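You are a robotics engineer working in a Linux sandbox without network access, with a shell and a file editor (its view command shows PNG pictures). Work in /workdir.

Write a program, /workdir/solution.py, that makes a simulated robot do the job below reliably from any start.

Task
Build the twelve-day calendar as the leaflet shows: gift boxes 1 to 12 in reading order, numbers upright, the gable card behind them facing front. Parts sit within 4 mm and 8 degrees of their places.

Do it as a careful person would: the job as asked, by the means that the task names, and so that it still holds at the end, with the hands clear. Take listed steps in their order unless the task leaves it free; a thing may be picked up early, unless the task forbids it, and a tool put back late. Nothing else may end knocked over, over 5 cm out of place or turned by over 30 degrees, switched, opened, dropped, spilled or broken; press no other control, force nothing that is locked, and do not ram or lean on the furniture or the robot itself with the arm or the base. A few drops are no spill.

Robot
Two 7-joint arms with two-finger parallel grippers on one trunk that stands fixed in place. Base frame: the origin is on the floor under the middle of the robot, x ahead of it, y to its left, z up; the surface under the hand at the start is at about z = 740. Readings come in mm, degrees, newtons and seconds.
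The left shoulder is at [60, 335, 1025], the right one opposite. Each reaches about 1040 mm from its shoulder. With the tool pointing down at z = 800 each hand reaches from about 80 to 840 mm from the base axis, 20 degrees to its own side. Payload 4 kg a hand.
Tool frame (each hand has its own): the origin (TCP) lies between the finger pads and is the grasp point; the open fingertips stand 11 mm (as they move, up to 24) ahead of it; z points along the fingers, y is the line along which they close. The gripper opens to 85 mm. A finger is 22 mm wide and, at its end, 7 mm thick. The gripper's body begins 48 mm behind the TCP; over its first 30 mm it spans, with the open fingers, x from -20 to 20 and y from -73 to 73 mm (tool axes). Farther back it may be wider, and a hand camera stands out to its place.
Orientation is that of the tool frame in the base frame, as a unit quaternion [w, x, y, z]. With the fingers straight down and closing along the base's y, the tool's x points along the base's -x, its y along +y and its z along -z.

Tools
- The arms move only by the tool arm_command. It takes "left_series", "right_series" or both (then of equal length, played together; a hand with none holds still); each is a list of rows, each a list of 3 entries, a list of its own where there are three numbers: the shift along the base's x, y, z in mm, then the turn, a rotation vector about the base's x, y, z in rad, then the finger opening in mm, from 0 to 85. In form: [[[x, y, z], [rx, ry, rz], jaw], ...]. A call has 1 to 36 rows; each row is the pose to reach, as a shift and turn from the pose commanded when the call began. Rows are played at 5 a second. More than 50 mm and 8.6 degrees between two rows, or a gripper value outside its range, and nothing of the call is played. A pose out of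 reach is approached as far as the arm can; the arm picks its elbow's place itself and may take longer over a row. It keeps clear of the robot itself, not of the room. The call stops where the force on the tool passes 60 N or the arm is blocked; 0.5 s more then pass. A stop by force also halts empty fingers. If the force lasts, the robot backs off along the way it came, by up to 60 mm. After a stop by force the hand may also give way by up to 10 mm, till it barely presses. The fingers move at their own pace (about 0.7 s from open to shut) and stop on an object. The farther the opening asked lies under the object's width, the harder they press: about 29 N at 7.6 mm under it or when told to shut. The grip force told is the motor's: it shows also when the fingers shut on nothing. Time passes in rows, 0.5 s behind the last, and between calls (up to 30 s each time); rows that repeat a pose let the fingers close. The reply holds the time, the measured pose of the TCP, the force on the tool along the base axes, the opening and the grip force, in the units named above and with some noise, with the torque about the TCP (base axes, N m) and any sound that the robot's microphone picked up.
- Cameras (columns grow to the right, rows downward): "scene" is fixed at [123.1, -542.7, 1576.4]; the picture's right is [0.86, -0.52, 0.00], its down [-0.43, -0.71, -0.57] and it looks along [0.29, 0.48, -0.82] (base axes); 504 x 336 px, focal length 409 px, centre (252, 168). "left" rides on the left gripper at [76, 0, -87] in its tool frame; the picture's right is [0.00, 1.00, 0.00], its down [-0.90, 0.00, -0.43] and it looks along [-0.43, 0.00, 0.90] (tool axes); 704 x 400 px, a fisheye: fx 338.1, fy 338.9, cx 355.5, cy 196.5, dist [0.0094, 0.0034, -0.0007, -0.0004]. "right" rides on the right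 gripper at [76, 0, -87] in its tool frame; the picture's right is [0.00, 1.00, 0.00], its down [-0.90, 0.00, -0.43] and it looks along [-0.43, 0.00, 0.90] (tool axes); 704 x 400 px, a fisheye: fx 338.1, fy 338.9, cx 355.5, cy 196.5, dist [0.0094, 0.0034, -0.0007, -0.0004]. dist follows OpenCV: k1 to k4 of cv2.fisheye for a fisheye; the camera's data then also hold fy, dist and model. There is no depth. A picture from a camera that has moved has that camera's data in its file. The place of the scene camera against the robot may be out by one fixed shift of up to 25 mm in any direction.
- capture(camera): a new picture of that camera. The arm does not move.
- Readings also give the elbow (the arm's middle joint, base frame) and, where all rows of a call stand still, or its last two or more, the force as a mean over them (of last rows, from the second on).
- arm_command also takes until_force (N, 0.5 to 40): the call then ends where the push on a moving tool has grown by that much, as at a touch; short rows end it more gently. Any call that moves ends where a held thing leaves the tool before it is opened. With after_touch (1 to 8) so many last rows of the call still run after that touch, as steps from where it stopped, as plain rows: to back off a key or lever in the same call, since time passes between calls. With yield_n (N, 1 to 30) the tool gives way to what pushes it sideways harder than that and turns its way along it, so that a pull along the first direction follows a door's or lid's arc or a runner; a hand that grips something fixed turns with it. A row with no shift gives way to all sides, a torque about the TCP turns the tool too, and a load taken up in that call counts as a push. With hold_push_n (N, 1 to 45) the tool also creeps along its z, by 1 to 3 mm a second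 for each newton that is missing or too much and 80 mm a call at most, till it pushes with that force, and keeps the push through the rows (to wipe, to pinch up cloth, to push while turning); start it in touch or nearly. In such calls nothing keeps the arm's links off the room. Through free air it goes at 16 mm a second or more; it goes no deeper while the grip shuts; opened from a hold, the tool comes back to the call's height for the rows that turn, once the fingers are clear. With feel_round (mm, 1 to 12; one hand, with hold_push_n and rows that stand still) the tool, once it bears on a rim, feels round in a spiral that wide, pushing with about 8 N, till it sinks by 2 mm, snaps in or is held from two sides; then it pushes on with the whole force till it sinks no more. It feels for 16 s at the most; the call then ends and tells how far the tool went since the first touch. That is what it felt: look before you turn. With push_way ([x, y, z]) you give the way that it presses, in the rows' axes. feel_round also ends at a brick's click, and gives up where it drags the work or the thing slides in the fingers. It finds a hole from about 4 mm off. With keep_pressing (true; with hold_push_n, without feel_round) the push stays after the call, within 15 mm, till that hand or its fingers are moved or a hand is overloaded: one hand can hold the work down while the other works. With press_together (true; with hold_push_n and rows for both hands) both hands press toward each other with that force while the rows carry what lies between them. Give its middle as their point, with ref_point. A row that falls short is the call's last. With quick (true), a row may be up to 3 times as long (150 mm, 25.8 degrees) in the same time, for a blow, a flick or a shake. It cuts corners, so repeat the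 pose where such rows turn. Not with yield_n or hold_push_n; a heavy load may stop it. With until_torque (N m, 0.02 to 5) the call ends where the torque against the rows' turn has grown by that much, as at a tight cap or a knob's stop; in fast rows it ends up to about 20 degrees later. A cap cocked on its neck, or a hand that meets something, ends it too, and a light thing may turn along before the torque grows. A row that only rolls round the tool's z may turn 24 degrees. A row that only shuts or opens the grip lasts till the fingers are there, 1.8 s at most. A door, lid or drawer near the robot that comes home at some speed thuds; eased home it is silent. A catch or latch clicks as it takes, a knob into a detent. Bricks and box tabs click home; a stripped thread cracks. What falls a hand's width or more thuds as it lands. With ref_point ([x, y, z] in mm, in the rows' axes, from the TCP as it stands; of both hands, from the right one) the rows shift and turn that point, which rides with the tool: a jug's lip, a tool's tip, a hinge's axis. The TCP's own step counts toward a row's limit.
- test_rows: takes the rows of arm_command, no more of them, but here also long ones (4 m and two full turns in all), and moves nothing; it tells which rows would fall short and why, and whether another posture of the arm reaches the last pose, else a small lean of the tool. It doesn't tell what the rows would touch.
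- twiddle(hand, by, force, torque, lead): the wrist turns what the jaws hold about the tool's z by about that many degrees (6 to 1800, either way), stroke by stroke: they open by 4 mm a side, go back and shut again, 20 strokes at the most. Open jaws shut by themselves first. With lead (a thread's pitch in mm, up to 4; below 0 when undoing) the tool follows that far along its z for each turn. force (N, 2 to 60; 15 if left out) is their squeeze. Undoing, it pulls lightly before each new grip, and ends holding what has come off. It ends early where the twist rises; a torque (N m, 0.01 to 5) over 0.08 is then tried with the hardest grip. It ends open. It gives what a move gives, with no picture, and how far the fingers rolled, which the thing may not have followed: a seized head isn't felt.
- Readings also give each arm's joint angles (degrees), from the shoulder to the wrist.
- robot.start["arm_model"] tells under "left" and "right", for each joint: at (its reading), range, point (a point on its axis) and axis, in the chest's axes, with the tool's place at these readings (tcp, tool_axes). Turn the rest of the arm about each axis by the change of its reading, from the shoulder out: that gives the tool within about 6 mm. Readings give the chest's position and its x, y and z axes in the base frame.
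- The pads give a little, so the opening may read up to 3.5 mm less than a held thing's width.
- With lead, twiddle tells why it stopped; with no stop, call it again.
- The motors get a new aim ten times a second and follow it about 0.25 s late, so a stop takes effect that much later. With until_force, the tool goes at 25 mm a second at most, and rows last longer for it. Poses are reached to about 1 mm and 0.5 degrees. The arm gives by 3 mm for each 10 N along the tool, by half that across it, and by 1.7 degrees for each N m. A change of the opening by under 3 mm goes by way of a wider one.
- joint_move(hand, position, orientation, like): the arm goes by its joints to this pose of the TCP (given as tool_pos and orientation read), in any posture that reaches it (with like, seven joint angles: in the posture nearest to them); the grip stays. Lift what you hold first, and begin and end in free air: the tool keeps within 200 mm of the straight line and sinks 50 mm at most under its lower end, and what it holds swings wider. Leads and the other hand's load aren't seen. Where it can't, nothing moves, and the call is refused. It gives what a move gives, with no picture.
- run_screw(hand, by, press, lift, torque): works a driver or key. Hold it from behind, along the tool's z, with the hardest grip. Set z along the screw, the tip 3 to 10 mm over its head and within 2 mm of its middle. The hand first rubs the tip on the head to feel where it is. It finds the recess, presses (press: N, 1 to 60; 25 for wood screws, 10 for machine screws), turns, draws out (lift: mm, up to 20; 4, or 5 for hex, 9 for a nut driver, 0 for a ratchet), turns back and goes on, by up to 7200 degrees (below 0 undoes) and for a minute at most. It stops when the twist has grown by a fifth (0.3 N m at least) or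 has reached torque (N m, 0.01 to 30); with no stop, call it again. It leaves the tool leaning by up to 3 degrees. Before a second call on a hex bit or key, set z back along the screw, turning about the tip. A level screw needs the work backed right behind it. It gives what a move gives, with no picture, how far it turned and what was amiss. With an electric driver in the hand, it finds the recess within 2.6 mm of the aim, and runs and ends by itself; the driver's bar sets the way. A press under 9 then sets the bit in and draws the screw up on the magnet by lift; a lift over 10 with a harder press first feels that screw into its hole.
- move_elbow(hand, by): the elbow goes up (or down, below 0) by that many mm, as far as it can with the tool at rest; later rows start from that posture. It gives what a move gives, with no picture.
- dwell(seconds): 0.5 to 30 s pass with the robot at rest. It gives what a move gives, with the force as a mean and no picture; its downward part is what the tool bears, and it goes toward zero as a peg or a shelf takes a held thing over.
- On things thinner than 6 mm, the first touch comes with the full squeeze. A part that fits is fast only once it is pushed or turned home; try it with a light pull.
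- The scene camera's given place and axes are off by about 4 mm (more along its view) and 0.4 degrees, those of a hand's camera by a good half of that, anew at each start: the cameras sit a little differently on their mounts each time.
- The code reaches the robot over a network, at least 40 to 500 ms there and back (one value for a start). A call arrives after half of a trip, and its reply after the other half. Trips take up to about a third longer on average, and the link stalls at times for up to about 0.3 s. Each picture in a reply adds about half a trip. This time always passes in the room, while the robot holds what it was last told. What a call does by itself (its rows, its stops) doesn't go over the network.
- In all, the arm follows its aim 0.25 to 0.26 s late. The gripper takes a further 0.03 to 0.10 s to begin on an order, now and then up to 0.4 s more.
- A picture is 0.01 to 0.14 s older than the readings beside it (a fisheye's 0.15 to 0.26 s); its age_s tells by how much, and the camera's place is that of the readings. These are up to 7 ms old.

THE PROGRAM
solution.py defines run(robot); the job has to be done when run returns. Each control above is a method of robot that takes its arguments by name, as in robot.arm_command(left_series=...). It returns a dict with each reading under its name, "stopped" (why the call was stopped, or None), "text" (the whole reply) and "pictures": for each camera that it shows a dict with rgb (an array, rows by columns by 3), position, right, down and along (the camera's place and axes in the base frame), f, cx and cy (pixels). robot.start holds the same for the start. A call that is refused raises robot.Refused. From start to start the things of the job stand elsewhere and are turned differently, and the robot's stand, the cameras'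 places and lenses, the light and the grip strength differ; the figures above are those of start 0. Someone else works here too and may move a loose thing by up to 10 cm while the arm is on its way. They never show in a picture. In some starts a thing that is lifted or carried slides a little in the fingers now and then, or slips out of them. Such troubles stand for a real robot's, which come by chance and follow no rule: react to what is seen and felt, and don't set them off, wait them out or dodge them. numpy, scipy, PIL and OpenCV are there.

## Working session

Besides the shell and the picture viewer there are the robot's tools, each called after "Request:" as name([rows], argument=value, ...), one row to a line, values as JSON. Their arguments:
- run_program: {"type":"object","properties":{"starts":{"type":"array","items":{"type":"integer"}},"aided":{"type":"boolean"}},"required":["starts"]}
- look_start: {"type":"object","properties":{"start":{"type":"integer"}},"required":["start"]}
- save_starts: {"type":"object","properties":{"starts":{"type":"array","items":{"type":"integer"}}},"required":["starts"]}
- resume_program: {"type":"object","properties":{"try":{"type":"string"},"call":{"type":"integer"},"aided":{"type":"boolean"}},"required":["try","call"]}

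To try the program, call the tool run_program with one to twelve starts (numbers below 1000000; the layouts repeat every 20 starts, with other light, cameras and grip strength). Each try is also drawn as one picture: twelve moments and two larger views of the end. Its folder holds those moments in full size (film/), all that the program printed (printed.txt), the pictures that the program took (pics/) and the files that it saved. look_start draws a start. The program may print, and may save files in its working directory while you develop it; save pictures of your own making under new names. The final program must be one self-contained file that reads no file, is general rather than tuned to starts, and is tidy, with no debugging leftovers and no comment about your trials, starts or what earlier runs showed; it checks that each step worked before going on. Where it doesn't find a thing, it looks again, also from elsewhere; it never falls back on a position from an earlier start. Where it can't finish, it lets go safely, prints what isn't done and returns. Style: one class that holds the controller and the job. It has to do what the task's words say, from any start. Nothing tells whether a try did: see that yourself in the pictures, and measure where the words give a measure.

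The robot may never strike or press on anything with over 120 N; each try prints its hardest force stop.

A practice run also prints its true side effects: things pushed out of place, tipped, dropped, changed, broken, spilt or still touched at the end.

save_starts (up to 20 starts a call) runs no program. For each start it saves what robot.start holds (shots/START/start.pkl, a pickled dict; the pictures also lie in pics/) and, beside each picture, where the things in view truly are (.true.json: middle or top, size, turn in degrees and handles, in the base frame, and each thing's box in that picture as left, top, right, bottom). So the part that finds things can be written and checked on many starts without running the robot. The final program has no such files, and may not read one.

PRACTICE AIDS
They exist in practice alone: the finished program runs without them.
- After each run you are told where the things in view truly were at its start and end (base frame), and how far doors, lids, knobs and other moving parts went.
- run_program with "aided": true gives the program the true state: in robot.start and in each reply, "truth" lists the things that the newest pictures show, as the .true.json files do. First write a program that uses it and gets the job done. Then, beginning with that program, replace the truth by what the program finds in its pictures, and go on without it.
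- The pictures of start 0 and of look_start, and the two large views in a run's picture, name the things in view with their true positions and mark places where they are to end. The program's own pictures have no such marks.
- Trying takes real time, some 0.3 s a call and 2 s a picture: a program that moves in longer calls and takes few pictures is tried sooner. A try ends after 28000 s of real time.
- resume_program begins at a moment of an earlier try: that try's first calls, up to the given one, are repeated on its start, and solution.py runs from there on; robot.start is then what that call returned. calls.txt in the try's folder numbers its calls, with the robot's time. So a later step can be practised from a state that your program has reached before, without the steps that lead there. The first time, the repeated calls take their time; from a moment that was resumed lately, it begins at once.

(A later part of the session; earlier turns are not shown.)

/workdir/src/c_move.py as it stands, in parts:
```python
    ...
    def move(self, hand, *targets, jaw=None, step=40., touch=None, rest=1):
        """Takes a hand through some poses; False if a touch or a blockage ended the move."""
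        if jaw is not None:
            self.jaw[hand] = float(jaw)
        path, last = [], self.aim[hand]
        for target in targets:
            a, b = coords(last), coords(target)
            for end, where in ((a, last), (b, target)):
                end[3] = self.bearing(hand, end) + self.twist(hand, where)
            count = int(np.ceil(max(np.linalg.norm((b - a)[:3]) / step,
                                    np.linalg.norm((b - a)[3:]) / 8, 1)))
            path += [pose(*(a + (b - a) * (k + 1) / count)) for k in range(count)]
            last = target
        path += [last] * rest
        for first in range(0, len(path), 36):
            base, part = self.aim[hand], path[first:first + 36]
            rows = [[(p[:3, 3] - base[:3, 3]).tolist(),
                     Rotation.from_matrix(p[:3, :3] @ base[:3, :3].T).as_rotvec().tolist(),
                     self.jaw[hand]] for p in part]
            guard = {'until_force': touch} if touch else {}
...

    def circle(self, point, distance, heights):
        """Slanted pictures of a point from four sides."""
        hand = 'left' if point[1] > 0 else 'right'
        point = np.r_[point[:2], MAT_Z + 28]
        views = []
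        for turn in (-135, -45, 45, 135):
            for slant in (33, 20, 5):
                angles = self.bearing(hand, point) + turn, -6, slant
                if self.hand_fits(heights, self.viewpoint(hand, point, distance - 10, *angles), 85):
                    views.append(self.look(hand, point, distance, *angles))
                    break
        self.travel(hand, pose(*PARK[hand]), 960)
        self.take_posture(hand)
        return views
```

```bash
cd /workdir && cat src/e_hunt.py src/f_rescue.py src/g_main.py
```

```text
    # ------------------------------------------------------------------ finding fallen parts

    def woodwork(self):
        """The corners of the rack and of the parts known to stand in it or in the frame."""
        bodies = [placed(self.rack, block(RACK_X, RACK_Y, 0, -RACK_BOARD))]
        for slot, kind in enumerate(RACK_ORDER):
            where = self.rack @ self.rack_place(slot)
            bodies.append(placed(where, block(15, 8, 14)))
            steps = CARD_TOP[:8, ::2] + (0, 6) if kind == 'card' else PLATE_OUTLINE[kind][2:]
            bodies += [placed(where, block(x, 2, z)) for x, z in steps if slot in self.racked]
        return bodies + [placed(self.frame @ self.divider_place(axis, line),
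                                block(PLATE_OUTLINE[('short', 'long')[axis]][1][0], 2, DEPTH))
                         for axis, line in self.walls if 0 < line < 4 - axis]

    def relief(self):
        """A map of the heights of all known things, and of the leaflet that leans behind them."""
        bodies = [np.insert(self.work_area[:, 0].astype(float), 2, MAT_Z, axis=1), placed(self.frame, FRAME.corners),
                  placed(self.frame @ pose(y=GRID_Y), block(2 * PITCH - 1.5, 1.5 * PITCH - 1.5, FLOOR)),
                  *self.woodwork(), *(placed(where, BOX_CORNERS) for where in self.boxes.values())]
        behind = MAP_CORNER[0] + MAP_STEP * np.arange(MAP_SIZE[1]) - self.work_area[..., 0].max() - 70
        heights = np.tile(TABLE_Z + np.clip(2 * behind, 0, 300), (MAP_SIZE[0], 1)).astype(np.float32)
        for corners in bodies:
            cells = ((corners[:, :2] - MAP_CORNER) / MAP_STEP * 16).round().astype(np.int32)
            cv2.fillPoly(heights, [cv2.convexHull(cells)], corners[:, 2].max(), shift=4)
        return heights

    @staticmethod
    def clearance(heights, points):
        cells = ((points[..., :2] - MAP_CORNER) / MAP_STEP).round().astype(int)
        cells = cells.clip(0, np.array(MAP_SIZE[::-1]) - 1)
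        return points[..., 2] - heights[cells[..., 1], cells[..., 0]]

    def paint(self, view, colour):
        """Layers of a view: log colours, likeness to a colour, novelty, and the free pixels."""
        logs = np.log(cv2.GaussianBlur(view.rgb, (0, 0), .8) + 4.)
        red, green, blue = np.moveaxis(logs, -1, 0)
        a, b = 2 * red - green - blue, np.sqrt(3) * (green - blue)
        tint, hue = np.hypot(a, b), np.degrees(np.arctan2(b, a))
        if colour == 'white':
            level = np.median(green[tint < np.percentile(tint, 25)])
            like = np.clip(2 - tint / .15, 0, 1) * np.clip(.7 + 2 * (green - level), .2, 1)
        else:
            least = {'yellow': .7, 'wood': .4}.get(colour, .15)
            like = np.clip((tint - least) / .25, 0, 1) * np.exp(-(wrap(hue - HUE[colour]) / 25) ** 2)
        unknown = copy.deepcopy(view)
        for corners in self.woodwork() if colour == 'wood' else ():
            self.hide(unknown, corners, 2)
        return np.dstack([logs, like, unknown.free, view.free]).astype(np.float32)

    def look_up(self, view, layers, points):
        spots = (self.project(view, points) + .5).astype(int).clip(0, np.array(layers.shape[1::-1]) - 1)
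        return layers[spots[..., 1], spots[..., 0]]

    def rate(self, painted, tops, part, gap, turns, centres):
        """For many poses of a part, how well its colour ends at the edges that the views would show."""
        probes = np.vstack([part.points - min(gap, 3) * part.outward, part.points + gap * part.outward])
        total = weight = 0
        for view, layers in painted:
            eye = np.einsum('nji,nj->ni', turns, view.eye[:3, 3] - centres)
            facing = np.maximum(np.abs(eye) - part.half, 0) / np.linalg.norm(eye, axis=1, keepdims=True)
            sides = np.where(np.isin(range(3), part.axes), np.sign(eye), 1)
            points = probes @ (turns * sides[:, None]).transpose(0, 2, 1) + centres[:, None]
            inner, outer = np.split(self.look_up(view, layers, points), 2, axis=1)
            step = inner[..., :3] - outer[..., :3]
            if part.colour == 'white':
                contrast = np.clip(step.max(-1) / .15, 0, 1)
            else:
                contrast = np.clip(np.abs(step).max(-1) / .3, 0, 1) * (1 - .5 * outer[..., 3])
            exposed = np.clip(1 + self.clearance(tops, points[:, :len(part.axes)]) / 15, .1, 1)
            counts = facing[:, part.axes] * inner[..., 5] * outer[..., 5] * exposed * (.2 + .8 * inner[..., 4])
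            total = total + (counts * inner[..., 3] * contrast * (.5 + .5 * inner[..., 4])).mean(1)
            weight = weight + counts.mean(1)
        return total / (weight + .12 * len(painted) ** .5)

    def hunt(self, views, heights, part, near, radius, count=30000):
        """The pose of the middle of a part, however it lies, and its score (at most 1)."""
        dice = np.random.default_rng(0)
        painted = [(view, self.paint(view, part.colour)) for view in views]
        tops = cv2.dilate(heights, np.ones((9, 9), np.uint8))
        span = np.arange(-radius, radius + 1, 5.)
        cloud = grid(near[0] + span, near[1] + span, MAT_Z + np.arange(part.half.min() - 4, 85, 5.))
        cloud = cloud[self.clearance(heights, cloud) > -5]
        odds = 0
        for view, layers in painted:
            blurred = cv2.GaussianBlur(layers[..., 3:], (0, 0), max(part.half.min() / 2, 2))
            like, novel, seen = self.look_up(view, blurred, cloud).T
            odds = odds + np.log(.03 + np.where(seen > .7, like * (.2 + .8 * novel), .25))
        odds = np.exp(odds * 4 / min(len(views), 4))
        angles = dice.uniform(-180, 180, (count, 3))
        thin = part.half.min() < 5
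        if thin:
            angles[:, 1] = dice.normal(0, 10, count)
            angles[::2, 2] = 0
        else:
            angles[::2, 1:] = 0
        turns = Rotation.from_euler('ZYX', angles, degrees=True).as_matrix()
        within = thin * part.half * dice.uniform(-.8, .8, (count, 3))
        centres = dice.choice(cloud, count, p=odds / odds.sum()) - np.einsum('nij,nj->ni', turns, within)
        brood = 1
        for keep, spread in ((300, 7), (150, 5), (80, 4), (40, 3), (20, 2), (8, 1.5), (4, 1), (1, 0)):
            scores = self.rate(painted, tops, part, 2.5 + spread / 2, turns, centres)
            scores *= np.clip(1 + (self.clearance(heights, centres) - part.half.min() + 8) / 10, 0, 1)
            best = scores.reshape(-1, brood).argmax(1) + np.arange(0, len(scores), brood)
            best = best[np.argsort(-scores[best])[:keep]]
            brood = min(9000 // keep, 300)
            size = spread * dice.uniform(.3, 1, (keep * brood, 1))
            size[::brood] = 0
            levers = 1.4 * np.maximum(np.roll(part.half, 1), np.roll(part.half, 2))
            centres = np.repeat(centres[best], brood, 0) + size * dice.normal(size=(len(size), 3))
            turns = (np.repeat(turns[best], brood, 0)
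                     @ Rotation.from_rotvec(size / levers * dice.normal(size=centres.shape)).as_matrix())
        where = pose(*centres[0])
        where[:3, :3] = turns[0]
        return where, scores[best[0]]

    def locate(self, figures, heights, near, name):
        """Looks for a fallen part round a point, then all over; gives its middle and close views."""
        def best(views, point, radius):
            return max((self.hunt(views, heights, part, point, radius) for part in figures),
                       key=lambda find: find[1])

        views = self.circle(near, 300, heights)
        for radius in (200, 450, 450):
            where, _ = best(views, near, radius)
            close = self.circle(where[:3, 3], 215, heights)
            where, score = best(close, where[:3, 3], 45)
            if score > .45:
                return where, close
            views += close + (list(self.sweep(near)) if radius < 450 else [])
        raise RuntimeError(f'{name} is not to be found')

    def locate_plate(self, kind, heights):
        """The pose of a fallen part, with its notched edge or its red face told from the other."""
        def notched(where):
            xs, z = NOTCHES[kind]
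            lines = placed(where, [grid(np.arange(x - 6, x + 6.1), (0,), (z,)) for x in xs])
            return sum((np.ptp(np.log(colours + 4).mean(2), axis=1) * seen.all(1)).sum()
                       for colours, seen in (self.colours(view, lines) for view in views))

        def red_in_front(where):
            patch = placed(where, grid(range(-60, 61, 10), (0,), (-35, -20)))
            return sum((self.likeness(self.colours(view, patch)[0], 'red').mean() - .5)
                       * -np.sign(offset(where, view.eye)[1]) for view in views)

        middle, views = self.locate(PLATE_FIGURES[kind], heights, self.last_held, 'the ' + NAMES[kind])
        down = pose(z=-PLATE_OUTLINE[kind][-1][1] / 2)
        if kind == 'card':
            return max((middle, middle @ pose(yaw=180)), key=red_in_front) @ down
        where, _ = self.fit_outline(views, middle @ down, [PLATE[kind]], FALLEN, (6, 3))
        middle = where @ np.linalg.inv(down)
        return max((middle, middle @ pose(roll=180)), key=notched) @ down

    def label_side(self, views, middle, number):
        """A fallen box's middle, turned so that z points out of its label; unseen, that lies below."""
        best = (.4, min((middle @ turn for turn in CUBE_TURNS), key=lambda where: where[2, 2]))
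        for view, turn in product(views, CUBE_TURNS):
            lid = middle @ turn @ pose(z=BOX_HEIGHT / 2)
            toward = offset(lid, view.eye)[:3]
            if toward[2] > .3 * np.linalg.norm(toward):
                lid, _ = self.fit_outline([view], lid, [LABEL[number]], (2, 2, FIXED, 2, FIXED, FIXED), (5, 2))
                match, shades = self.read_lid(view, lid, number)
                if match > best[0] and self.colour_match(shades, number) > .3:
                    best = (match, middle @ turn)
        return best[1]

    # ------------------------------------------------------------------ recovering fallen parts

    def flat_options(self, hand, slot, source, place, heights):
        """Ways to grip a lying part across its width and pass it on, which stands it up.

        Each is (cost, hand, grip, width, opening, place as turned, pose at the hand-over, pinch).
        """
        kind = RACK_ORDER[slot]
        xs, tops = zip(*[(0, PLATE_OUTLINE[kind][-1][1]), PLATE_OUTLINE[kind][2]])
        options = []
        for yaw in (0, 180):
            face = pose(yaw=yaw) @ pose(roll=90 * SIDE[hand])
            if tilt(source @ face) > 50:
                continue
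            meeting = MEETING[hand] @ np.linalg.inv(pose(z=tops[1] / 2) @ face)
            pinches = self.plate_options(OTHER[hand], slot, meeting, place, PINCH_ALONG[kind],
                                         PINCH_DEPTH[kind])
            for x, lean, roll, play in product(np.linspace(-1, 1, 11) * (xs[1] - 10), (0, 15, -15),
                                               (0, 12, -12), (14, 9)):
                width = np.interp(abs(x) - 11, xs, tops)
                grip = pose(x, 0, width / 2) @ face @ pose(0, 0, -5.5, 0, lean, roll) @ pose(z=self.tip(width))
                at = source @ grip
                cost = self.strain(hand, at, 30) + tilt(at) / 2 + abs(lean) + 2 * abs(roll) - play
                if cost == np.inf or width + play > 85 or not self.hand_fits(heights, at @ pose(z=5), width + play):
                    continue
                cost += 10 * (not self.hand_fits(heights, at, width + play))
                for more, pinch, turned in pinches:
                    gaps = (placed(pinch, grid((0,), (0,), (-20, 70))) - placed(grip, grid((0,), (0,), (-20, 70))))[:, 0]
                    if gaps.min() > 50 or gaps.max() < -50:
                        options.append((cost + more + 30, hand, grip, width, width + play, turned, meeting, pinch))
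                        break
        return options

    def recover_plate(self, slot, place):
        """Finds a fallen part and gets it upright into a hand; gives its place as turned, or None."""
        kind = RACK_ORDER[slot]
        heights = self.relief()
        source = self.locate_plate(kind, heights)
        self.last_held = source[:3, 3]
        options = []
        for hand in HANDS:
            options += self.flat_options(hand, slot, source, place, heights)
            pinches = self.plate_options(hand, slot, source, place, PINCH_ALONG[kind], PINCH_DEPTH[kind])
            options += [(cost + tilt(source @ grip) / 2 - opening, hand, grip, 3, opening, turned, None, None)
                        for (cost, grip, turned), opening in product(pinches, (20, 12))
                        if tilt(source) < 55 and self.hand_fits(heights, source @ grip, opening)]
        if not options:
            raise RuntimeError(f'the {NAMES[kind]} lies where the fingers cannot grip it')
        _, hand, grip, width, opening, turned, meeting, pinch = min(options, key=lambda option: option[0])
        if self.take(hand, source, grip, width, opening, PLATE[kind].corners) and meeting is not None:
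            if self.load and self.hand_over(meeting, pinch, 3):
                self.load.home = self.rack @ self.rack_place(slot) @ pinch
        return turned

    def cube_grip(self, turn, lean=0):
        """A grip on a box, in the axes of its middle, from the side that a turn points out of."""
        return turn @ pose(0, 0, CUBE - BOX_GRIP, 0, lean) @ pose(z=self.tip(BOX))

    def fallen_box_options(self, middle, heights):
        """Ways to lift a fallen box as (cost, hand, side, lean, opening, roll at a hand-over or None)."""
        options = []
        for hand, side, lean, opening in product(HANDS, CUBE_TURNS, (0, 14, -14, 28, -28), (60, 53)):
            at = middle @ self.cube_grip(side, lean)
            cost = self.strain(hand, at, 30) + tilt(at) / 2 + abs(lean) - 2 * opening
            if tilt(middle @ side) > 55 or cost == np.inf or not self.hand_fits(heights, at, opening):
                continue
            label = {roll: SIDE[hand] * (pose(yaw=roll) @ side.T)[1, 2] for roll in (0, 90, -90)}
            roll = max(label, key=lambda roll: round(label[roll]))
            if side[2, 2] > .5:
                options.append((cost, hand, side, lean, opening, None))
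            elif lean == 0 and (label[roll] > .5 or side[2, 2] < -.5):
                options.append((cost + 50 - 30 * label[roll], hand, side, lean, opening, roll))
            else:
                options.append((cost + 90, hand, side, lean, opening, None))
        return options

    def stand_box(self, number, side, heights):
        """Puts a held box down on a free spot with one side up; gives the pose of its middle there."""
        hand, grip = self.load.hand, np.linalg.inv(self.load.held)
        rests = [spot @ pose(z=-BOX_HEIGHT / 2) @ side.T for spot in self.free_spots(number)]
        goal, obstacles = self.frame @ self.cell(number), self.obstacles(number)

        def cost(rest):
            room = np.linalg.norm(obstacles[:, :2] - rest[:2, 3], axis=1).min()
            return self.strain(hand, rest @ grip, BOX_HOVER) + apart(rest, goal) / 20 - min(room, 60)

        for rest in sorted(rests, key=cost):
            if cost(rest) < np.inf and self.hand_fits(heights, rest @ grip, 60):
                self.load.home = rest @ grip
                self.put_down()
                return rest
        raise RuntimeError(f'there is no free spot for box {number}')

    def recover_box(self, number, near):
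        """Finds a fallen box and stands it on the mat with its label up, unless it fell into place."""
        for _ in range(6):
            heights = self.relief()
            middle, views = self.locate([BOX_FIGURE[number]], heights, near, f'box {number}')
            for view in views:
                where = self.see_box_at(view, number, self.frame @ self.cell(number))
                if where is not None:
                    self.boxes[number] = where
                    self.seated.add(number)
                    return
            middle = self.label_side(views, middle, number)
            near = middle[:3, 3]
            on_mat = near[2] < MAT_Z + CUBE + 5 and not self.over(self.frame, near, FRAME_X, FRAME_Y)
            if not (on_mat and tilt(middle) < 6):
                options = self.fallen_box_options(middle, heights)
                if not options:
                    raise RuntimeError(f'box {number} lies where the fingers cannot grip it')
                _, hand, side, lean, opening, roll = min(options, key=lambda option: option[0])
                if not self.take(hand, middle, self.cube_grip(side, lean), 2 * CUBE + .5, opening,
                                 block(CUBE, CUBE, CUBE, -CUBE)):
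                    continue
                if self.load and roll is not None:
                    meeting = MEETING[hand] @ pose(yaw=roll) @ side.T
                    side = np.linalg.inv(meeting) @ MEETING[OTHER[hand]] @ pose(yaw=0 if roll else 90)
                    self.hand_over(meeting, self.cube_grip(side), 2 * CUBE + .5)
                if not self.load:
                    near = self.last_held
                    continue
                middle = self.stand_box(number, side, heights)
                near = middle[:3, 3]
            if tilt(middle) < 6:
                self.boxes[number] = pose(*near[:2], MAT_Z + BOX_HEIGHT, coords(middle)[3])
                return
        raise RuntimeError(f'box {number} could not be stood up')

    # ------------------------------------------------------------------ the job

    def inspect(self):
        """Looks the finished calendar over from its front; gives what is not seen to be right."""
        unseen, card_seen = set(BOX_COLOUR), False
        hand = self.active
        for dx, dy, distance in ((0, -20, 250), (-110, -70, 220), (110, -70, 220), (0, -120, 190), (60, 50, 220)):
            front = coords(self.frame)[3] + 90
            yaw = min((front, front + 90, front - 90),
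                      key=lambda yaw: max(abs(wrap(yaw - self.bearing(hand, self.frame[:3, 3]))), 140))
            view = self.look(hand, placed(self.frame, (dx, dy, FLOOR + BOX_HEIGHT)), distance, yaw, 10, 8)
            card = self.frame @ CARD_PLACE
            where, share = self.fit_outline([view], card, [CARD_GABLE], (3, 1, 3, 1, FIXED, FIXED), (6, 3))
            card_seen |= share > .5 and np.abs(offset(card, where)[:4]).max() < 4
            unseen = {n for n in unseen if self.see_box_at(view, n, self.frame @ self.cell(n)) is None}
            if card_seen and not unseen:
                break
            self.track_frame(view)
        return [f'box {n}' for n in sorted(unseen)] + [NAMES['card']] * (not card_seen)

    def build(self):
        steps = [('survey of the kit', self.survey),
                 ('back long divider', partial(self.set_divider, 3, 1, 2)),
                 ('front long divider', partial(self.set_divider, 4, 1, 1)),
                 *((f'short divider {line}', partial(self.set_divider, 3 - line, 0, line))
                   for line in (1, 2, 3)),
                 *((f'box {number}', partial(self.set_box, number)) for number in BOX_COLOUR),
                 (NAMES['card'], partial(self.set_plate, CARD, CARD_PLACE))]
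        try:
            while steps:
                steps[0][1]()
                del steps[0]
            doubts = self.inspect()
            print('Not seen in place: ' + ', '.join(doubts) if doubts else 'The calendar is built.')
        except (RuntimeError, self.robot.Refused) as trouble:
            print(f'Stopped: {trouble}. Not done:', ', '.join(name for name, _ in steps) or 'final look')
        self.put_down()
        self.use(None)


def run(robot):
    Calendar(robot).build()
```

```bash
cd /workdir && cat dev/harness.py dev/drop.py dev/x_plates.py dev/odd.py mk.sh
```

```text
# ---------------------------------------------------------------- DEV HARNESS
import pickle as _pickle, traceback as _tb, time as _time, sys as _sys, inspect as _inspect
np.set_printoptions(suppress=True, linewidth=220, precision=2)
_out = open('out.txt', 'w'); _log = {}; _G = SimpleNamespace(calls=0, truth=None)
def _fmt(a):
    if isinstance(a, np.ndarray):
        if a.shape == (4, 4): a = coords(a)
        return '[' + ' '.join('%.1f' % x for x in a.ravel()[:12]) + ']'
    if isinstance(a, (float, np.floating)): return '%.2f' % a
    if isinstance(a, dict): return '{' + ', '.join(f'{k}:{_fmt(v)}' for k, v in a.items()) + '}'
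    if isinstance(a, (tuple, list)): return '(' + ' '.join(_fmt(x) for x in a) + ')'
    if isinstance(a, SimpleNamespace): return '.'
    return str(a)[:150]
def _note(self, *a):
    print('#%d %.0fs' % (_G.calls, self.state['clock']), *[_fmt(x) for x in a], file=_out, flush=True)
Calendar.note = _note
class _Spy:
    def __init__(s, r): s.r = r; s.start = r.start; s.Refused = r.Refused; s.prev = None
    def __getattr__(s, n):
        f = getattr(s.r, n)
        def g(**k):
            _G.calls += 1
            rep = f(**k)
            if rep.get('truth'): _G.truth = rep['truth']
            if n not in ('capture', 'test_rows'):
                odd = [l for l in rep['text'].split('\n') if not l.startswith(('clock', 'left_', 'right_', 'chest', 'left joints', 'right joints')) and 'changed by as much' not in l]
                if odd: print('   !! #%d' % _G.calls, n, ' | '.join(odd)[:300], [rep[h + '_tool_pos'] for h in HANDS], file=_out, flush=True)
            return rep
        return g
_view_of = Calendar.view_of
def _logged_view(self, hand, picture):
    v = _view_of(self, hand, picture); name = 'p%03d' % _G.calls
    pic = dict(picture); rgb = pic.pop('rgb'); cv2.imwrite(name + '.png', rgb[:, :, ::-1])
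    _log[name] = dict(pic=pic, hand=hand, truth=_G.truth, last={k: x for k, x in self.state.items() if k not in ('pictures', 'arm_model')},
                      **copy.deepcopy({k: getattr(self, k) for k in ('mount', 'white', 'frame', 'rack', 'boxes', 'walls', 'seated', 'racked', 'work_area')}))
    _pickle.dump(_log, open('log.pkl', 'wb'))
    if _G.truth:
        if self.load: self.debug_truth(v, 'held')
        odd = [(t['name'], t['centre'], t['yaw'], t['tilt']) for t in _G.truth if t['tilt'] > 4]
        if odd and not (self.load): self.note('      L', odd)
    return v
Calendar.view_of = _logged_view
def _debug_truth(self, view, tag):
    T = _G.truth or []
    fr = [t for t in T if 'frame' in t['name']]
    tool = self.hand_pose(view.hand)
    near = sorted((t for t in T if 'frame' not in t['name']), key=lambda t: np.linalg.norm(np.array(t['centre']) - placed(tool, (0, 0, -30))))[:1]
    for t in near:
        F = pose(*fr[0]['centre'][:2], MAT_Z, fr[0]['yaw']) if fr else self.frame
        self.note('      T', tag, t['name'], 'in hand', placed(np.linalg.inv(tool), t['centre']), 'in frame', placed(np.linalg.inv(F), t['centre']), 'yaw', wrap(t['yaw'] - coords(F)[3]), 'tilt', t['tilt'], 'frame err', offset(F, self.frame)[[0, 1, 3]])
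Calendar.debug_truth = _debug_truth
def _wrap(name, before=None, after=None):
    if not hasattr(Calendar, name): return
    f = getattr(Calendar, name)
    def g(self, *a, **k):
        if before: self.note(name, *before(self, *a, **k))
        r = f(self, *a, **k)
        if after:
            x = after(self, r, _sys._getframe(1).f_code.co_name, *a, **k)
            if x is not None: self.note('  ' + name, *x)
        return r
    setattr(Calendar, name, g)
_wrap('fit_outline', after=lambda s, r, by, v, w, *a, **k: None if by in ('spot_boxes', 'calibrate') or by == 'see_held_box' and len(a[0]) == 1 else (by, offset(w, r[0]), r[1]))
_wrap('track_frame', after=lambda s, r, by, *a: None if r else ('FAILED', by))
_wrap('spiral', after=lambda s, r, by, h, g, held, *a, **k: (a, offset(g, s.hand_pose(h) @ held), 'F', np.array(s.state[h + '_contact_force']) @ g[:3, :3], '100T', 100 * np.array(s.state[h + '_torque']) @ g[:3, :3], 'STOP' if s.state['stopped'] else ''))
_wrap('lower', after=lambda s, r, by, h, g, held, *a, **k: (by, a, r))
_wrap('survey', after=lambda s, r, by: (s.frame, s.rack, s.mount, sorted(s.boxes)))
_wrap('pick_box', after=lambda s, r, by, n, h, g: (n, h, coords(g)[3:5], s.boxes.get(n), 'NONE' if r is None else r))
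_wrap('see_box_at', after=lambda s, r, by, v, n, g: ('UNSEEN', n, s.read_lid(v, g, n)[0]) if r is None else None)
for _n in ('search_box', 'search_rack', 'search_frame', 'overlook_frame', 'level_plate', 'stopover', 'set_box', 'set_plate', 'recover_box', 'recover_plate', 'put_down'):
    _wrap(_n, before=lambda s, *a, **k: a)
def _nearest(p):
    T = [t for t in _G.truth or [] if 'frame' not in t['name']]
    if not T: return ()
    t = min(T, key=lambda t: np.linalg.norm(np.array(t['centre']) - p))
    return ('TRUE', t['name'], 'err', p - np.array(t['centre']), 'tilt', t['tilt'], 'yaw', t['yaw'])
_wrap('hunt', after=lambda s, r, by, v, h, part, near, radius, *a: (len(v), radius, r[0], r[1], *_nearest(r[0][:3, 3])))
_wrap('label_side', after=lambda s, r, by, *a: (r, 'tilt', tilt(r)))
_wrap('locate_plate', after=lambda s, r, by, *a: (r, 'tilt', tilt(r)))
_wrap('take', after=lambda s, r, by, h, src, grip, w, o, c: (by, h, src @ grip, w, o, r, s.state[h + '_grip_width']) if by != 'pick_plate' or not r else None)
_wrap('grasp', after=lambda s, r, by, h, src, grip, w, c: (by, h, offset(src @ grip, s.hand_pose(h)), w, s.state[h + '_grip_width'], np.array(s.state[h + '_contact_force']), r) if by == 'hand_over' or not r or w not in (3, 43) else None)
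_wrap('hand_over', after=lambda s, r, by, *a: (r, s.active))
_wrap('stand_box', after=lambda s, r, by, *a: (r, 'tilt', tilt(r)))
_wrap('inspect', after=lambda s, r, by: (r,))
_run = run
def run(robot):
    t = _time.time()
    try: _run(_Spy(robot))
    except Exception: print(_tb.format_exc(), file=_out, flush=True); print('CRASH')
    print('real time %.0f s' % (_time.time() - t), file=_out, flush=True)

# ---------------------------------------------------------------- DEV: forced drops
_dropped = set(); _rng = None
def _force_drop(self, what, hand, target, z, opening):
    global _rng
    if _rng is None: _rng = np.random.default_rng(int(abs(self.frame[:2, 3]).sum() * 1000) % 2 ** 31)
    self.move(hand, self.pulled_in(hand, self.at_height(self.aim[hand], z)), rest=0)
    robot = self.robot; outer = self
    class R:
        def arm_command(s, **k):
            rows = k[hand + '_series']; n = len(rows)
            at = int(_rng.integers(0, max(n - 1, 1)))
            rows = (rows + [rows[-1]] * 4)[:at + 5]
            rows = [[r[0], r[1], opening if at <= i else r[2]] for i, r in enumerate(rows)]
            outer.note('FORCED DROP', what, 'row', at, 'of', n)
            rep = robot.arm_command(**{hand + '_series': rows}); rep['stopped'] = 'forced'
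            return rep
    self.robot = R()
    self.move(hand, self.pulled_in(hand, self.at_height(target, z)))
    self.robot = robot; self.load = None; self.last_held = self.hand_pose(hand)[:3, 3]
    self.move(hand, self.pulled_in(hand, pose(z=15) @ self.aim[hand]))
    _dropped.add(what); _G.fresh = what
_aim_box = Calendar.aim_box
def _aim_box_dropping(self, number, hand, held, *a, **k):
    if number not in _dropped and number in _DROP and (not a or a[0] is None):
        target = self.frame @ self.cell(number) @ pose(z=BOX_HOVER) @ np.linalg.inv(held)
        return _force_drop(self, number, hand, target, self.carry_height(hand, target, held), 55.)
    return _aim_box(self, number, hand, held, *a, **k)
Calendar.aim_box = _aim_box_dropping
_set_plate = Calendar.set_plate
def _set_plate_noting(self, slot, place):
    _G.slot = slot
    return _set_plate(self, slot, place)
Calendar.set_plate = _set_plate_noting
_aim_plate = Calendar.aim_plate
def _aim_plate_dropping(self, hand, kind, held, place):
    what = 's%d' % _G.slot
    if what not in _dropped and what in _DROP:
        target = self.frame @ place @ pose(z=DEPTH + 20) @ np.linalg.inv(held)
        height = MAT_Z + (70 if kind == 'card' else 130) - placed(held, PLATE[kind].corners)[:, 2].min()
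        return _force_drop(self, what, hand, target, height, 12.)
    return _aim_plate(self, hand, kind, held, place)
Calendar.aim_plate = _aim_plate_dropping
_DROP = ['s0', 's1', 's2', 's3', 's4', 's5']
def _build(self):
    try:
        self.survey()
        for a in ((3, 1, 2), (4, 1, 1), (2, 0, 1), (1, 0, 2), (0, 0, 3)): self.set_divider(*a)
        print('dividers done')
    except RuntimeError as e: self.note('Error', e); print('Error', e)
    self.put_down(); self.use(None)
Calendar.build = _build
import re,sys,glob
def nums(s): return [float(x) for x in re.findall(r'-?\d+\.?\d*',s)]
for r in sys.argv[1:]:
    print('==',r.split('/')[-1],end=' ')
    L=open(r+'/out.txt').read().split('\n'); print(L[-2]); rad=0
    for l in L:
        show=False
        if re.search(r'!!|search_|overlook|level_plate|stopover|FAILED|NONE|Error|      L |recover|hand_over|hunt|take |grasp|stand_box|label_side|locate_|FORCED',l): show=True
        if 'UNSEEN' in l: show=False
        m=re.search(r'spiral \((.*?)\) \[(.*?)\].*100T \[(.*?)\] ?(STOP)?',l)
        if m and (m[4] or abs(nums(m[3])[1])>12): show=True
        m=re.search(r'lower (\w+) \((.*?)\) (\S+)',l)
        if m:
            h=float(m[3]); b=nums(m[2])[0]
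            if m[1]=='press' and abs(h)>1.8 or m[1]=='put_plate' and abs(h)>2 or m[1]=='enter_cell' and h>max(b,0)+2.2: show=True
        m=re.search(r'fit_outline (\w+) \[(.*?)\] (\S+)',l)
        if m:
            o=nums(m[2]); sh=float(m[3])
            if m[1]=='track_frame' and max(map(abs,o[:2]))>3.5: show=True
            if m[1]=='see_held_box' and (sh<.8 or max(map(abs,o))>2.8): show=True
            if m[1]=='aim_plate' and (sh<.5 or max(map(abs,o))>2.8): show=True
            if m[1]=='measure_racked' and (sh<.45 or max(map(abs,o))>3): show=True
            if m[1]=='find_rack' and .35<sh<.6: show=True
        m=re.search(r'T held (.*) in hand \[(.*?)\].*tilt (\d+)',l)
        if m and int(m[3])>2: show=True
        if re.search(r'inspect \(.+\)',l): show=True
        if show: print('  ',re.sub(r' +',' ',l).replace('; the commanded pose is now the measured one','')[:170])
#!/bin/bash
cd /workdir; cat src/*.py dev/harness.py > solution.py; python3 -m py_compile solution.py
```

```bash
cd /workdir && python3 - <<'E'
import re
p='src/c_move.py'; s=open(p).read()
old="""            count = int(np.ceil(max(np.linalg.norm((b - a)[:3]) / step,
                                    np.linalg.norm((b - a)[3:]) / 8, 1)))
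"""
new="""            yaw, pitch, roll = np.abs(b - a)[3:]
            count = int(np.ceil(max(np.linalg.norm((b - a)[:3]) / step,
                                    np.hypot(yaw + roll, pitch) / 8, 1)))
"""
assert old in s
s=s.replace(old,new).replace("340)\n\n\n    def circle","340)\n\n    def circle")
open(p,'w').write(s)
E
grep -n "hand_over\|take \|FORCED\|locate_plate" runs/019_start23/out.txt | tail -8 | cut -c1-220
cat > dev/x_boxes.py <<'E'
_DROP = [1, 3, 5, 6, 8, 10, 12, 's5']
E
cat src/*.py dev/harness.py dev/drop.py dev/x_boxes.py > solution.py; python3 -m py_compile solution.py; cat src/b_see.py
```

```text
11:#34 86s FORCED DROP s3 row 0 of 8
21:#62 148s FORCED DROP s4 row 3 of 7
36:#90 216s   fit_outline locate_plate [-2.0 2.0 -0.0 0.6 -0.1 2.3] 0.66
37:#90 216s   locate_plate [602.6 44.0 780.3 95.4 -15.1 -86.4] tilt 86.56
38:#94 229s   grasp take left [0.1 0.2 0.5 -0.1 -0.0 0.1] 30.00 30.00 [0.5 -0.5 0.4] True
39:#95 230s   take recover_plate left [585.8 73.3 807.6 95.4 -15.1 3.6] 30.00 44.00 True 30.00
65:    if self.load and self.hand_over(meeting, pinch, 3):
69:  File "solution.py", line 798, in hand_over
    # ------------------------------------------------------------------ pictures

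    def shoot(self, hand):
        self.state = {**self.state, **self.robot.capture(camera=hand)}
        return self.view_of(hand, self.state['pictures'][hand])

    def view_of(self, hand, picture):
        """A picture with its camera model and a mask of the pixels that show the room."""
        given = np.eye(4)
        axes = np.array([picture['right'], picture['down'], picture['along']]).T
        given[:3, :3] = Rotation.from_matrix(axes).as_matrix()
        given[:3, 3] = picture['position']
        view = SimpleNamespace(
            hand=hand, given=given, eye=given @ pose(*self.mount[hand]),
            tool=self.hand_pose(hand),
            rgb=picture['rgb'].astype(np.float32), dist=picture['dist'],
            focal=np.array([picture['f'], picture['fy']]),
            centre=np.array([picture['cx'], picture['cy']]))
        rows, columns = np.indices(view.rgb.shape[:2])
        view.free = (np.hypot(columns - view.centre[0], rows - view.centre[1]) < 345).astype(np.uint8)
        view.free[[0, 1, -2, -1]] = 0
        half = self.state[hand + '_grip_width'] / 2
        tip = -self.tip(2 * half)
        for side in (-1, 1):
            pad = grid((-12, 12), (side * half, side * (half + 8)), (tip, tip + 38))
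            back = grid((-10, 10), (side * (half + 5), side * (half + 17)), (tip + 34,))
            knuckle = grid((-21, 21), (side * (half + 1), side * (half + 30)), (tip + 38,))
            root = grid((-21, 21), (side * 8, side * 73), (62,))
            self.hide(view, placed(view.tool, np.vstack([pad, back])), 3)
            self.hide(view, placed(view.tool, np.vstack([knuckle, root])))
        self.hide(view, placed(view.tool, grid((-21, 21), (-30, 30), (48, 62))))
        if hand not in self.white:
            self.white[hand] = self.neutral_colour(view)
        view.rgb /= self.white[hand]
        return view

    def neutral_colour(self, view):
        """The camera's colour cast, from the least coloured part of the work area."""
        colours, seen = self.colours(view, grid(range(300, 700, 6), range(-400, 400, 6), (MAT_Z,)))
        colours = colours[seen & (colours.min(1) > 60) & (colours.max(1) < 250)]
        white = np.ones(3, np.float32)
        if len(colours) < 200:
            return white
        for _ in range(3):
            tint = np.ptp(np.log(colours / white), axis=1)
            grey = colours[tint <= np.percentile(tint, 30)]
            white = np.median(grey / grey.mean(1, keepdims=True), axis=0)
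        return white

    def hide(self, view, corners, margin=6):
        """Masks a convex body out of a view."""
        ring = self.outline(view, corners)
        steps = np.linspace(0, 1, 8, endpoint=False)[:, None]
        border = np.vstack([corners[a] + steps * (corners[b] - corners[a])
                            for a, b in zip(ring, np.roll(ring, -1))])
        polygon = [self.project(view, border).round().astype(np.int32)]
        cv2.fillPoly(view.free, polygon, 0)
        cv2.polylines(view.free, polygon, True, 0, 2 * margin)

    @staticmethod
    def project(view, points):
        local = (points - view.eye[:3, 3]) @ view.eye[:3, :3]
        radius = np.hypot(local[..., 0], local[..., 1]) + 1e-9
        angle = np.minimum(np.arctan2(radius, local[..., 2]), 1.7)
        bent = angle * np.polyval([*view.dist[::-1], 1.], angle ** 2)
        return local[..., :2] * (bent / radius)[..., None] * view.focal + view.centre

    @staticmethod
    def pixels(view, spots):
        """Interpolated colours at picture coordinates, and which of them show the room."""
        height, width = view.free.shape
        u = np.clip(spots[..., 0], 0, width - 1.001)
        v = np.clip(spots[..., 1], 0, height - 1.001)
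        i, j = v.astype(int), u.astype(int)
        a, b = (v - i)[..., None], (u - j)[..., None]
        upper = view.rgb[i, j] * (1 - b) + view.rgb[i, j + 1] * b
        lower = view.rgb[i + 1, j] * (1 - b) + view.rgb[i + 1, j + 1] * b
        seen = (view.free[i, j] > 0) & (u == spots[..., 0]) & (v == spots[..., 1])
        return upper * (1 - a) + lower * a, seen

    def colours(self, view, points):
        return self.pixels(view, self.project(view, points))

    @staticmethod
    def likeness(colours, material):
        """How much each colour looks like a material, from 0 to 1."""
        red, green, blue = np.moveaxis(np.log(colours + 4.), -1, 0)
        if material == 'blue':
            return np.clip((np.minimum(blue - green, blue - red - .08) - .1) / .1, 0, 1)
        if material in ('pale', 'dark'):
            return np.minimum(red, np.minimum(green, blue)) / (.3 if material == 'pale' else -.3)
        if material == 'red':
            return np.clip((red - green - .4) / .25, 0, 1)
        return np.clip((red - blue - .14) / .14, 0, 1)

    @staticmethod
    def floor_plan(centre, half, step, height):
        """Points of a level raster, x along the columns and y along the rows."""
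        xs = centre[0] + np.arange(-half[0], half[0] + step / 2, step)
        ys = centre[1] + np.arange(-half[1], half[1] + step / 2, step)
        return np.stack(np.broadcast_arrays(xs[None, :], ys[:, None], height), -1)

    def search(self, views, material, height, inside, outside, step=3.):
        """The level pose at which a pattern of a material fits best, and its score (at most 1)."""
        plan = self.floor_plan((520, 0), (360, 600), step, height)
        total, count = np.zeros(plan.shape[:2]), np.zeros(plan.shape[:2])
        for view in views:
            colours, seen = self.colours(view, plan)
            weight = seen / np.linalg.norm(plan - view.eye[:3, 3], axis=-1) ** 6
            total += weight * (self.likeness(colours, material) - .5)
            count += weight
        evidence = cv2.GaussianBlur((total / (count + 1e-30)).astype(np.float32), (0, 0), .7)
        half = int(np.linalg.norm(outside, axis=1).max() / step) + 2
        best = (-1., None)
        for yaw in range(0, 360, 3):
            kernel = np.zeros((2 * half + 1,) * 2, np.float32)
            for points, sign in ((inside, 1.), (outside, -1.)):
                cells = (placed(pose(yaw=yaw), points)[:, :2] / step).round().astype(int) + half
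                np.add.at(kernel, (cells[:, 1], cells[:, 0]), sign / len(points))
            response = cv2.filter2D(evidence, -1, kernel, borderType=cv2.BORDER_CONSTANT)
            _, score, _, (column, row) = cv2.minMaxLoc(response)
            if score > best[0]:
                best = (score, pose(*plan[row, column], yaw))
        return best[1], best[0]

    # ------------------------------------------------------------------ outlines

    @staticmethod
    def outline(view, corners):
        """The corners on a convex body's outline, in order round it."""
        rays = corners - view.eye[:3, 3]
        rays /= np.linalg.norm(rays, axis=1, keepdims=True)
        ahead = rays.mean(0) / np.linalg.norm(rays.mean(0))
        across = np.cross(view.eye[:3, 1], ahead)
        flat = rays @ np.stack([across, np.cross(ahead, across)], 1)
        flat /= np.maximum(rays @ ahead, 1e-2)[:, None]
        return cv2.convexHull(1000 * flat.astype(np.float32), returnPoints=False).ravel()

    def trace(self, view, where, shape, reach):
        """Looks across the expected outline of a shape for the place where its material ends.

        Gives the outline's points (part axes), where they were seen, the outward directions
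        in the picture, and how many points were in view.
        """
        edges = shape.edges
        if edges is None:
            ring = shape.corners[self.outline(view, placed(where, shape.corners))]
            edges = np.stack([ring, np.roll(ring, -1, 0)], 1)
        lengths = np.linalg.norm(np.diff(self.project(view, placed(where, edges)), axis=1), axis=2)
        counts = np.maximum(lengths.ravel() // 4, 1).astype(int)
        along = np.concatenate([(np.arange(count) + 1) / (count + 1) for count in counts])
        first, last = np.moveaxis(np.repeat(edges, counts, 0), 1, 0)
        points = first + along[:, None] * (last - first)
        spots = self.project(view, placed(where, points))
        tangent = self.project(view, placed(where, points + .001 * (last - first))) - spots
        normal = tangent[:, ::-1] * [1, -1] / (np.linalg.norm(tangent, axis=1, keepdims=True) + 1e-12)
        steps = np.arange(-reach - 3, reach + 3.1, .5)
        colours, seen = self.pixels(view, spots[:, None] + steps[:, None] * normal[:, None])
        change = np.linalg.norm(gaussian_filter1d(colours, 1.5, axis=1, order=1), axis=2)
        ends = np.ones_like(change)
        if shape.material:
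            like = self.likeness(colours, shape.material)
            ends = np.clip(np.roll(like, 4, 1) - np.roll(like, -5, 1), 0, 1)
        peak = (change >= np.roll(change, 1, 1)) & (change > np.roll(change, -1, 1))
        usable = peak & np.roll(seen, 4, 1) & np.roll(seen, -5, 1) & (np.abs(steps) <= reach)
        score = change * ends * usable * (1 - .4 * np.abs(steps) / reach)
        k, i = score.argmax(1).clip(1, len(steps) - 2), np.arange(len(points))
        before, top, after = change[i, k - 1], change[i, k], change[i, k + 1]
        shift = steps[k] + .25 * (before - after) / np.minimum(before - 2 * top + after, -1e-6)
        found = (score[i, k] > .8) & (ends[i, k] > .4)
        in_view = seen[:, np.abs(steps) <= 2.5].all(1).sum()
        return points[found], (spots + shift[:, None] * normal)[found], normal[found], in_view

    def misfit(self, view, where, traced):
        points, seen_at, normal, _ = traced
        return ((self.project(view, placed(where, points)) - seen_at) * normal).sum(1)

    def support(self, views, where, shapes):
        """How many points of some outlines are seen where a pose has them, and how many are in view."""
        agree = in_view = 0
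        for view, shape in product(views, shapes):
            traced = self.trace(view, where, shape, 2)
            agree += (np.abs(self.misfit(view, where, traced)) < 1.2).sum()
            in_view += traced[3]
        return agree, in_view

    def fit_outline(self, views, where, shapes, spread, reaches=(12, 6, 3)):
        """Fits a part's pose to its outline; gives it and the share of the outline that agrees."""
        x = np.zeros(7)
        pairs = list(product(views, shapes))
        for reach in reaches:
            traced = [self.trace(view, where @ pose(*x[:6]), part, reach) for view, part in pairs]

            def residual(x):
                return np.concatenate([self.misfit(view, where @ pose(*x[:6]), t)
                                       for (view, _), t in zip(pairs, traced)]) + x[6]

            x, errors = solve(residual, [*spread, .1], reach / 5, x)
        share = (np.abs(errors) < 1.2).sum() / max(sum(t[3] for t in traced), 30)
        return where @ pose(*x[:6]), share

    def fit_mounts(self, views, hand):
        """Finds how a camera sits on its hand from views of the frame from several sides."""
        x, frame = np.zeros(13), self.frame
        spread = [20, 20, FIXED, 10, FIXED, FIXED, 2.5, 2.5, 2.5, .08, .15, .15, .2]

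        def seat(x):
            for view in views:
                view.eye = view.given @ pose(*x[6:12])
            return frame @ pose(*x[:6])

        for reach in (14, 7, 3):
            traced = [self.trace(view, seat(x), FRAME, reach) for view in views]

            def residual(x):
                where = seat(x)
                return np.concatenate([self.misfit(view, where, t)
                                       for view, t in zip(views, traced)]) + x[12]

            x, errors = solve(residual, spread, reach / 5, x)
        if (np.abs(errors) < 1.2).sum() < .65 * sum(t[3] for t in traced):
            return False
        self.frame, self.mount[hand] = seat(x), x[6:12]
        return True

    def face_front(self, views, frame):
        """Of a frame pose and its half turn, the one with the card slot at the back."""
        along = np.arange(-70, 71, 7.)
        slot_ys = np.array([GRID_Y - PITCH / 2, GRID_Y + PITCH / 2])
        dark = np.vstack([grid(along, (CARD_SLOT_Y + 1.5,), (RIM,)), grid((-100, 100), slot_ys, (RIM,))])
        light = np.vstack([grid(along, (69,), (RIM,)), grid((-100, 100), -slot_ys, (RIM,))])

        def contrast(where):
            total = 0.
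            for view in views:
                a, seen_a = self.colours(view, placed(where, light))
                b, seen_b = self.colours(view, placed(where, dark))
                total += np.clip(np.log((a[:, 2] + 4) / (b[:, 2] + 4)), -.4, .4)[seen_a & seen_b].sum()
            return total

        return max((frame, frame @ pose(yaw=180)), key=contrast)

    def spot_frame(self, views):
        rim = np.vstack([grid(np.linspace(-98, 98, 40), (-81, 81)),
                         grid((-100, 100), np.linspace(-80, 80, 32))])
        frame, score = self.search(views, 'blue', MAT_Z + .7 * RIM, rim, rim * [1.2, 1.24, 1])
        frame[2, 3] = MAT_Z
        return frame if score > .5 else None

    def spot_rack(self, views, slots):
        """The rack with parts in the given slots; its origin is under the middle of its row."""
        inside = [grid((-15, 0, 15), np.arange(-135, 120, 10.))]
        outside = [grid((-65, -55, 55, 65), np.arange(-150, 101, RACK_PITCH))]
        for slot in slots:
            half = PLATE_OUTLINE[RACK_ORDER[slot]][1][0]
            y = (slot - 2.5) * RACK_PITCH
            if RACK_ORDER[slot] != 'card':
                xs = np.arange(45, half - 3, 3.)
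                inside.append(grid(np.r_[xs, -xs], (y,)))
                outside.append(grid((-half - 14, -half - 8, half + 8, half + 14), (y,)))
        rack, score = self.search(views, 'wood', MAT_Z + RACK_BOARD + 15, np.vstack(inside),
                                  np.vstack(outside))
        rack[2, 3] = MAT_Z + RACK_BOARD
        return rack if score > .5 else None

    # ------------------------------------------------------------------ labels

    @staticmethod
    def draw_label(number, scale=8):
        """A box's label and its number as two layers, 64 mm square at 4 pixels a mm."""
        def cells(points):
            return ((np.reshape(points, (-1, 2)) + 32) * scale * 16 - 8).round().astype(np.int32)

        shape, digits = np.zeros((2, 64 * scale, 64 * scale), np.uint8)
        if number <= 6:
            cv2.fillPoly(shape, [cells(HOUSE)], 255, shift=4)
        else:
            turn = np.linspace(0, 2 * np.pi, 60)
            cv2.fillPoly(shape, [cells(15.55 * np.c_[np.cos(turn), np.sin(turn)] + [0, -3])], 255,
                         shift=4)
            cv2.fillPoly(shape, [cells([-4, 8, -4, 18.2, 4, 18.2, 4, 8])], 255, shift=4)
        text = str(number)
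        size = 1. if len(text) == 1 else .9
        for k, digit in enumerate(text):
            middle = [(k - (len(text) - 1) / 2) * 11.8, -4]
            strokes = [cells(np.reshape(s, (-1, 2)) * size + middle) for s in DIGIT_STROKES[digit]]
            cv2.polylines(digits, strokes, False, 255, round(2.3 * size * scale), shift=4)
        layers = np.dstack([shape, digits]).astype(np.float32) / 255
        return cv2.resize(layers, (256, 256), interpolation=cv2.INTER_AREA)

    def label_layers(self, number, points, blur):
        layers = cv2.GaussianBlur(self.labels[number], (0, 0), 4 * blur)
        spots = ((points[..., :2] + 32) * 4 - .5).astype(np.float32).reshape(-1, points.shape[-2], 2)
        return cv2.remap(layers, spots, None, cv2.INTER_LINEAR).reshape(*points.shape[:-1], 2)

    def turned_labels(self):
        """Unit patterns of every label on a disc, for turns in steps of 6 degrees."""
        square = self.floor_plan((0, 0), (21, 21), 1.5, 0.)
        disc = np.hypot(square[..., 0], square[..., 1]) <= 21.1
        turned = np.stack([placed(pose(yaw=-yaw), square[disc]) for yaw in range(0, 360, 6)])
        bank = np.stack([self.label_layers(n, turned, .9) @ [1., -1.] for n in BOX_COLOUR])
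        bank -= bank.mean(-1, keepdims=True)
        return disc, (bank / np.linalg.norm(bank, axis=-1, keepdims=True)).astype(np.float32)

    def read_lid(self, view, where, number):
        """How well a lid shows a label (at most 1), and its shades: body, label, number."""
        colours, seen = self.colours(view, placed(where, LID_POINTS))
        terms = np.c_[np.ones(len(LID_POINTS)), self.label_layers(number, LID_POINTS, .6),
                      LID_POINTS[:, :2] / 20][seen]
        if seen.mean() < .7:
            return 0., None
        shades = np.linalg.lstsq(terms, colours[seen], rcond=None)[0]
        pattern = (terms[:, 1:3] @ shades[1:3]).var(0).sum()
        return pattern / (pattern + (colours[seen] - terms @ shades).var(0).sum() + 30), shades

    @staticmethod
    def colour_match(shades, number):
        """How well a lid's fitted shades (body, label, number) suit a box, from 0 to 1."""
        body, label = shades[0], shades[0] + shades[1]
        if (BOX_COLOUR[number] == 'white') != (label.sum() < body.sum()):
            return 0.
        if BOX_COLOUR[number] == 'white':
            return 1.
        red, green, blue = body / np.maximum(label, 1) * [1., 1., .95]
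        hue = np.degrees(np.arctan2(np.sqrt(3) * (green - blue), 2 * red - green - blue))
        return float(np.exp(-(wrap(hue - HUE[BOX_COLOUR[number]]) / 45) ** 2))

    def spot_boxes(self, view, height=MAT_Z + BOX_HEIGHT):
        """The upright boxes in a view, each with its pose and its score for every number."""
        disc, bank = self.label_bank
        span = min(1.25 * (view.eye[2, 3] - height), 420)
        plan = self.floor_plan(view.eye[:2, 3], (span, span), 1.5, height)
        colours, seen = self.colours(view, plan)
        pale = cv2.GaussianBlur(colours.min(-1).astype(np.float32), (0, 0), .5)
        area = disc.astype(np.float32)
        mean = cv2.filter2D(pale, -1, area / area.sum())
        energy = cv2.filter2D(pale ** 2, -1, area) - area.sum() * mean ** 2
        strength = np.zeros_like(pale)
        for pattern in (*bank[:6, ::3].mean(0), *bank[6:, ::3].mean(0)):
            kernel = np.zeros_like(area)
            kernel[disc] = pattern / np.linalg.norm(pattern)
            strength = np.maximum(strength, np.abs(cv2.filter2D(pale, -1, kernel)))
        strength /= np.sqrt(np.maximum(energy, 0) + area.sum() * 8 ** 2)
        strength *= cv2.filter2D(seen.astype(np.float32), -1, area / area.sum(),
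                                 borderType=cv2.BORDER_CONSTANT) > .97
        windows = np.lib.stride_tricks.sliding_window_view(np.pad(pale, 16, 'edge'), disc.shape)
        signs = np.array([-1. if colour == 'white' else 1. for colour in BOX_COLOUR.values()])
        found = []
        for _ in range(30):
            _, best, _, (column, row) = cv2.minMaxLoc(strength)
            if best < .6:
                break
            cv2.circle(strength, (column, row), 8, 0, -1)
            patches = windows[row:row + 5, column:column + 5][..., disc].reshape(-1, disc.sum())
            patches = patches - patches.mean(1, keepdims=True)
            fits = bank @ (patches / np.linalg.norm(patches, axis=1, keepdims=True)).T
            fits *= signs[:, None, None]
            index, turn, shift = np.unravel_index(fits.argmax(), fits.shape)
            if fits.max() < .68:
                continue
            centre = plan[row, column] + 1.5 * np.array([shift % 5 - 2, shift // 5 - 2, 0])
            where, share = self.fit_outline([view], pose(*centre, 6. * turn), [LABEL[index + 1]],
                                            (3, 3, FIXED, 3, FIXED, FIXED), (4, 2))
            match, shades = self.read_lid(view, where, index + 1)
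            if match < .65:
                continue
            cv2.circle(strength, (column, row), 22, 0, -1)
            reading = fits.max((1, 2)) - fits.max()
            scores = {n: match * self.colour_match(shades, n) * np.exp(6 * reading[n - 1])
                      for n in BOX_COLOUR}
            found.append(SimpleNamespace(where=where, scores=scores))
        return found

    def name_boxes(self, views, height=MAT_Z + BOX_HEIGHT):
        """Numbers and poses of the loose boxes in some views, each number given once."""
        places, taken = [], [self.boxes[n] for n in self.seated]
        for box in sorted((box for view in views for box in self.spot_boxes(view, height)),
                          key=lambda box: -max(box.scores.values())):
            if all(apart(where, box.where) > 30 for where in taken + [p.where for p in places]):
                places.append(box)
        loose = [n for n in BOX_COLOUR if n not in self.seated]
        table = np.reshape([[place.scores[n] for n in loose] for place in places], (-1, len(loose)))
        return {loose[k]: places[i].where for i, k in zip(*linear_sum_assignment(-table))
                if table[i, k] > .4}

    # ------------------------------------------------------------------ readings

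    def hand_pose(self, hand):
        w, x, y, z = self.state[hand + '_orientation']
        matrix = pose(*self.state[hand + '_tool_pos'])
        matrix[:3, :3] = Rotation.from_quat([x, y, z, w]).as_matrix() @ TOOL_DOWN
        return matrix

    @staticmethod
    def tip(opening):
        """How far the fingertips stand ahead of the TCP."""
        return float(np.interp(opening, *TIP_BY_OPENING))
```

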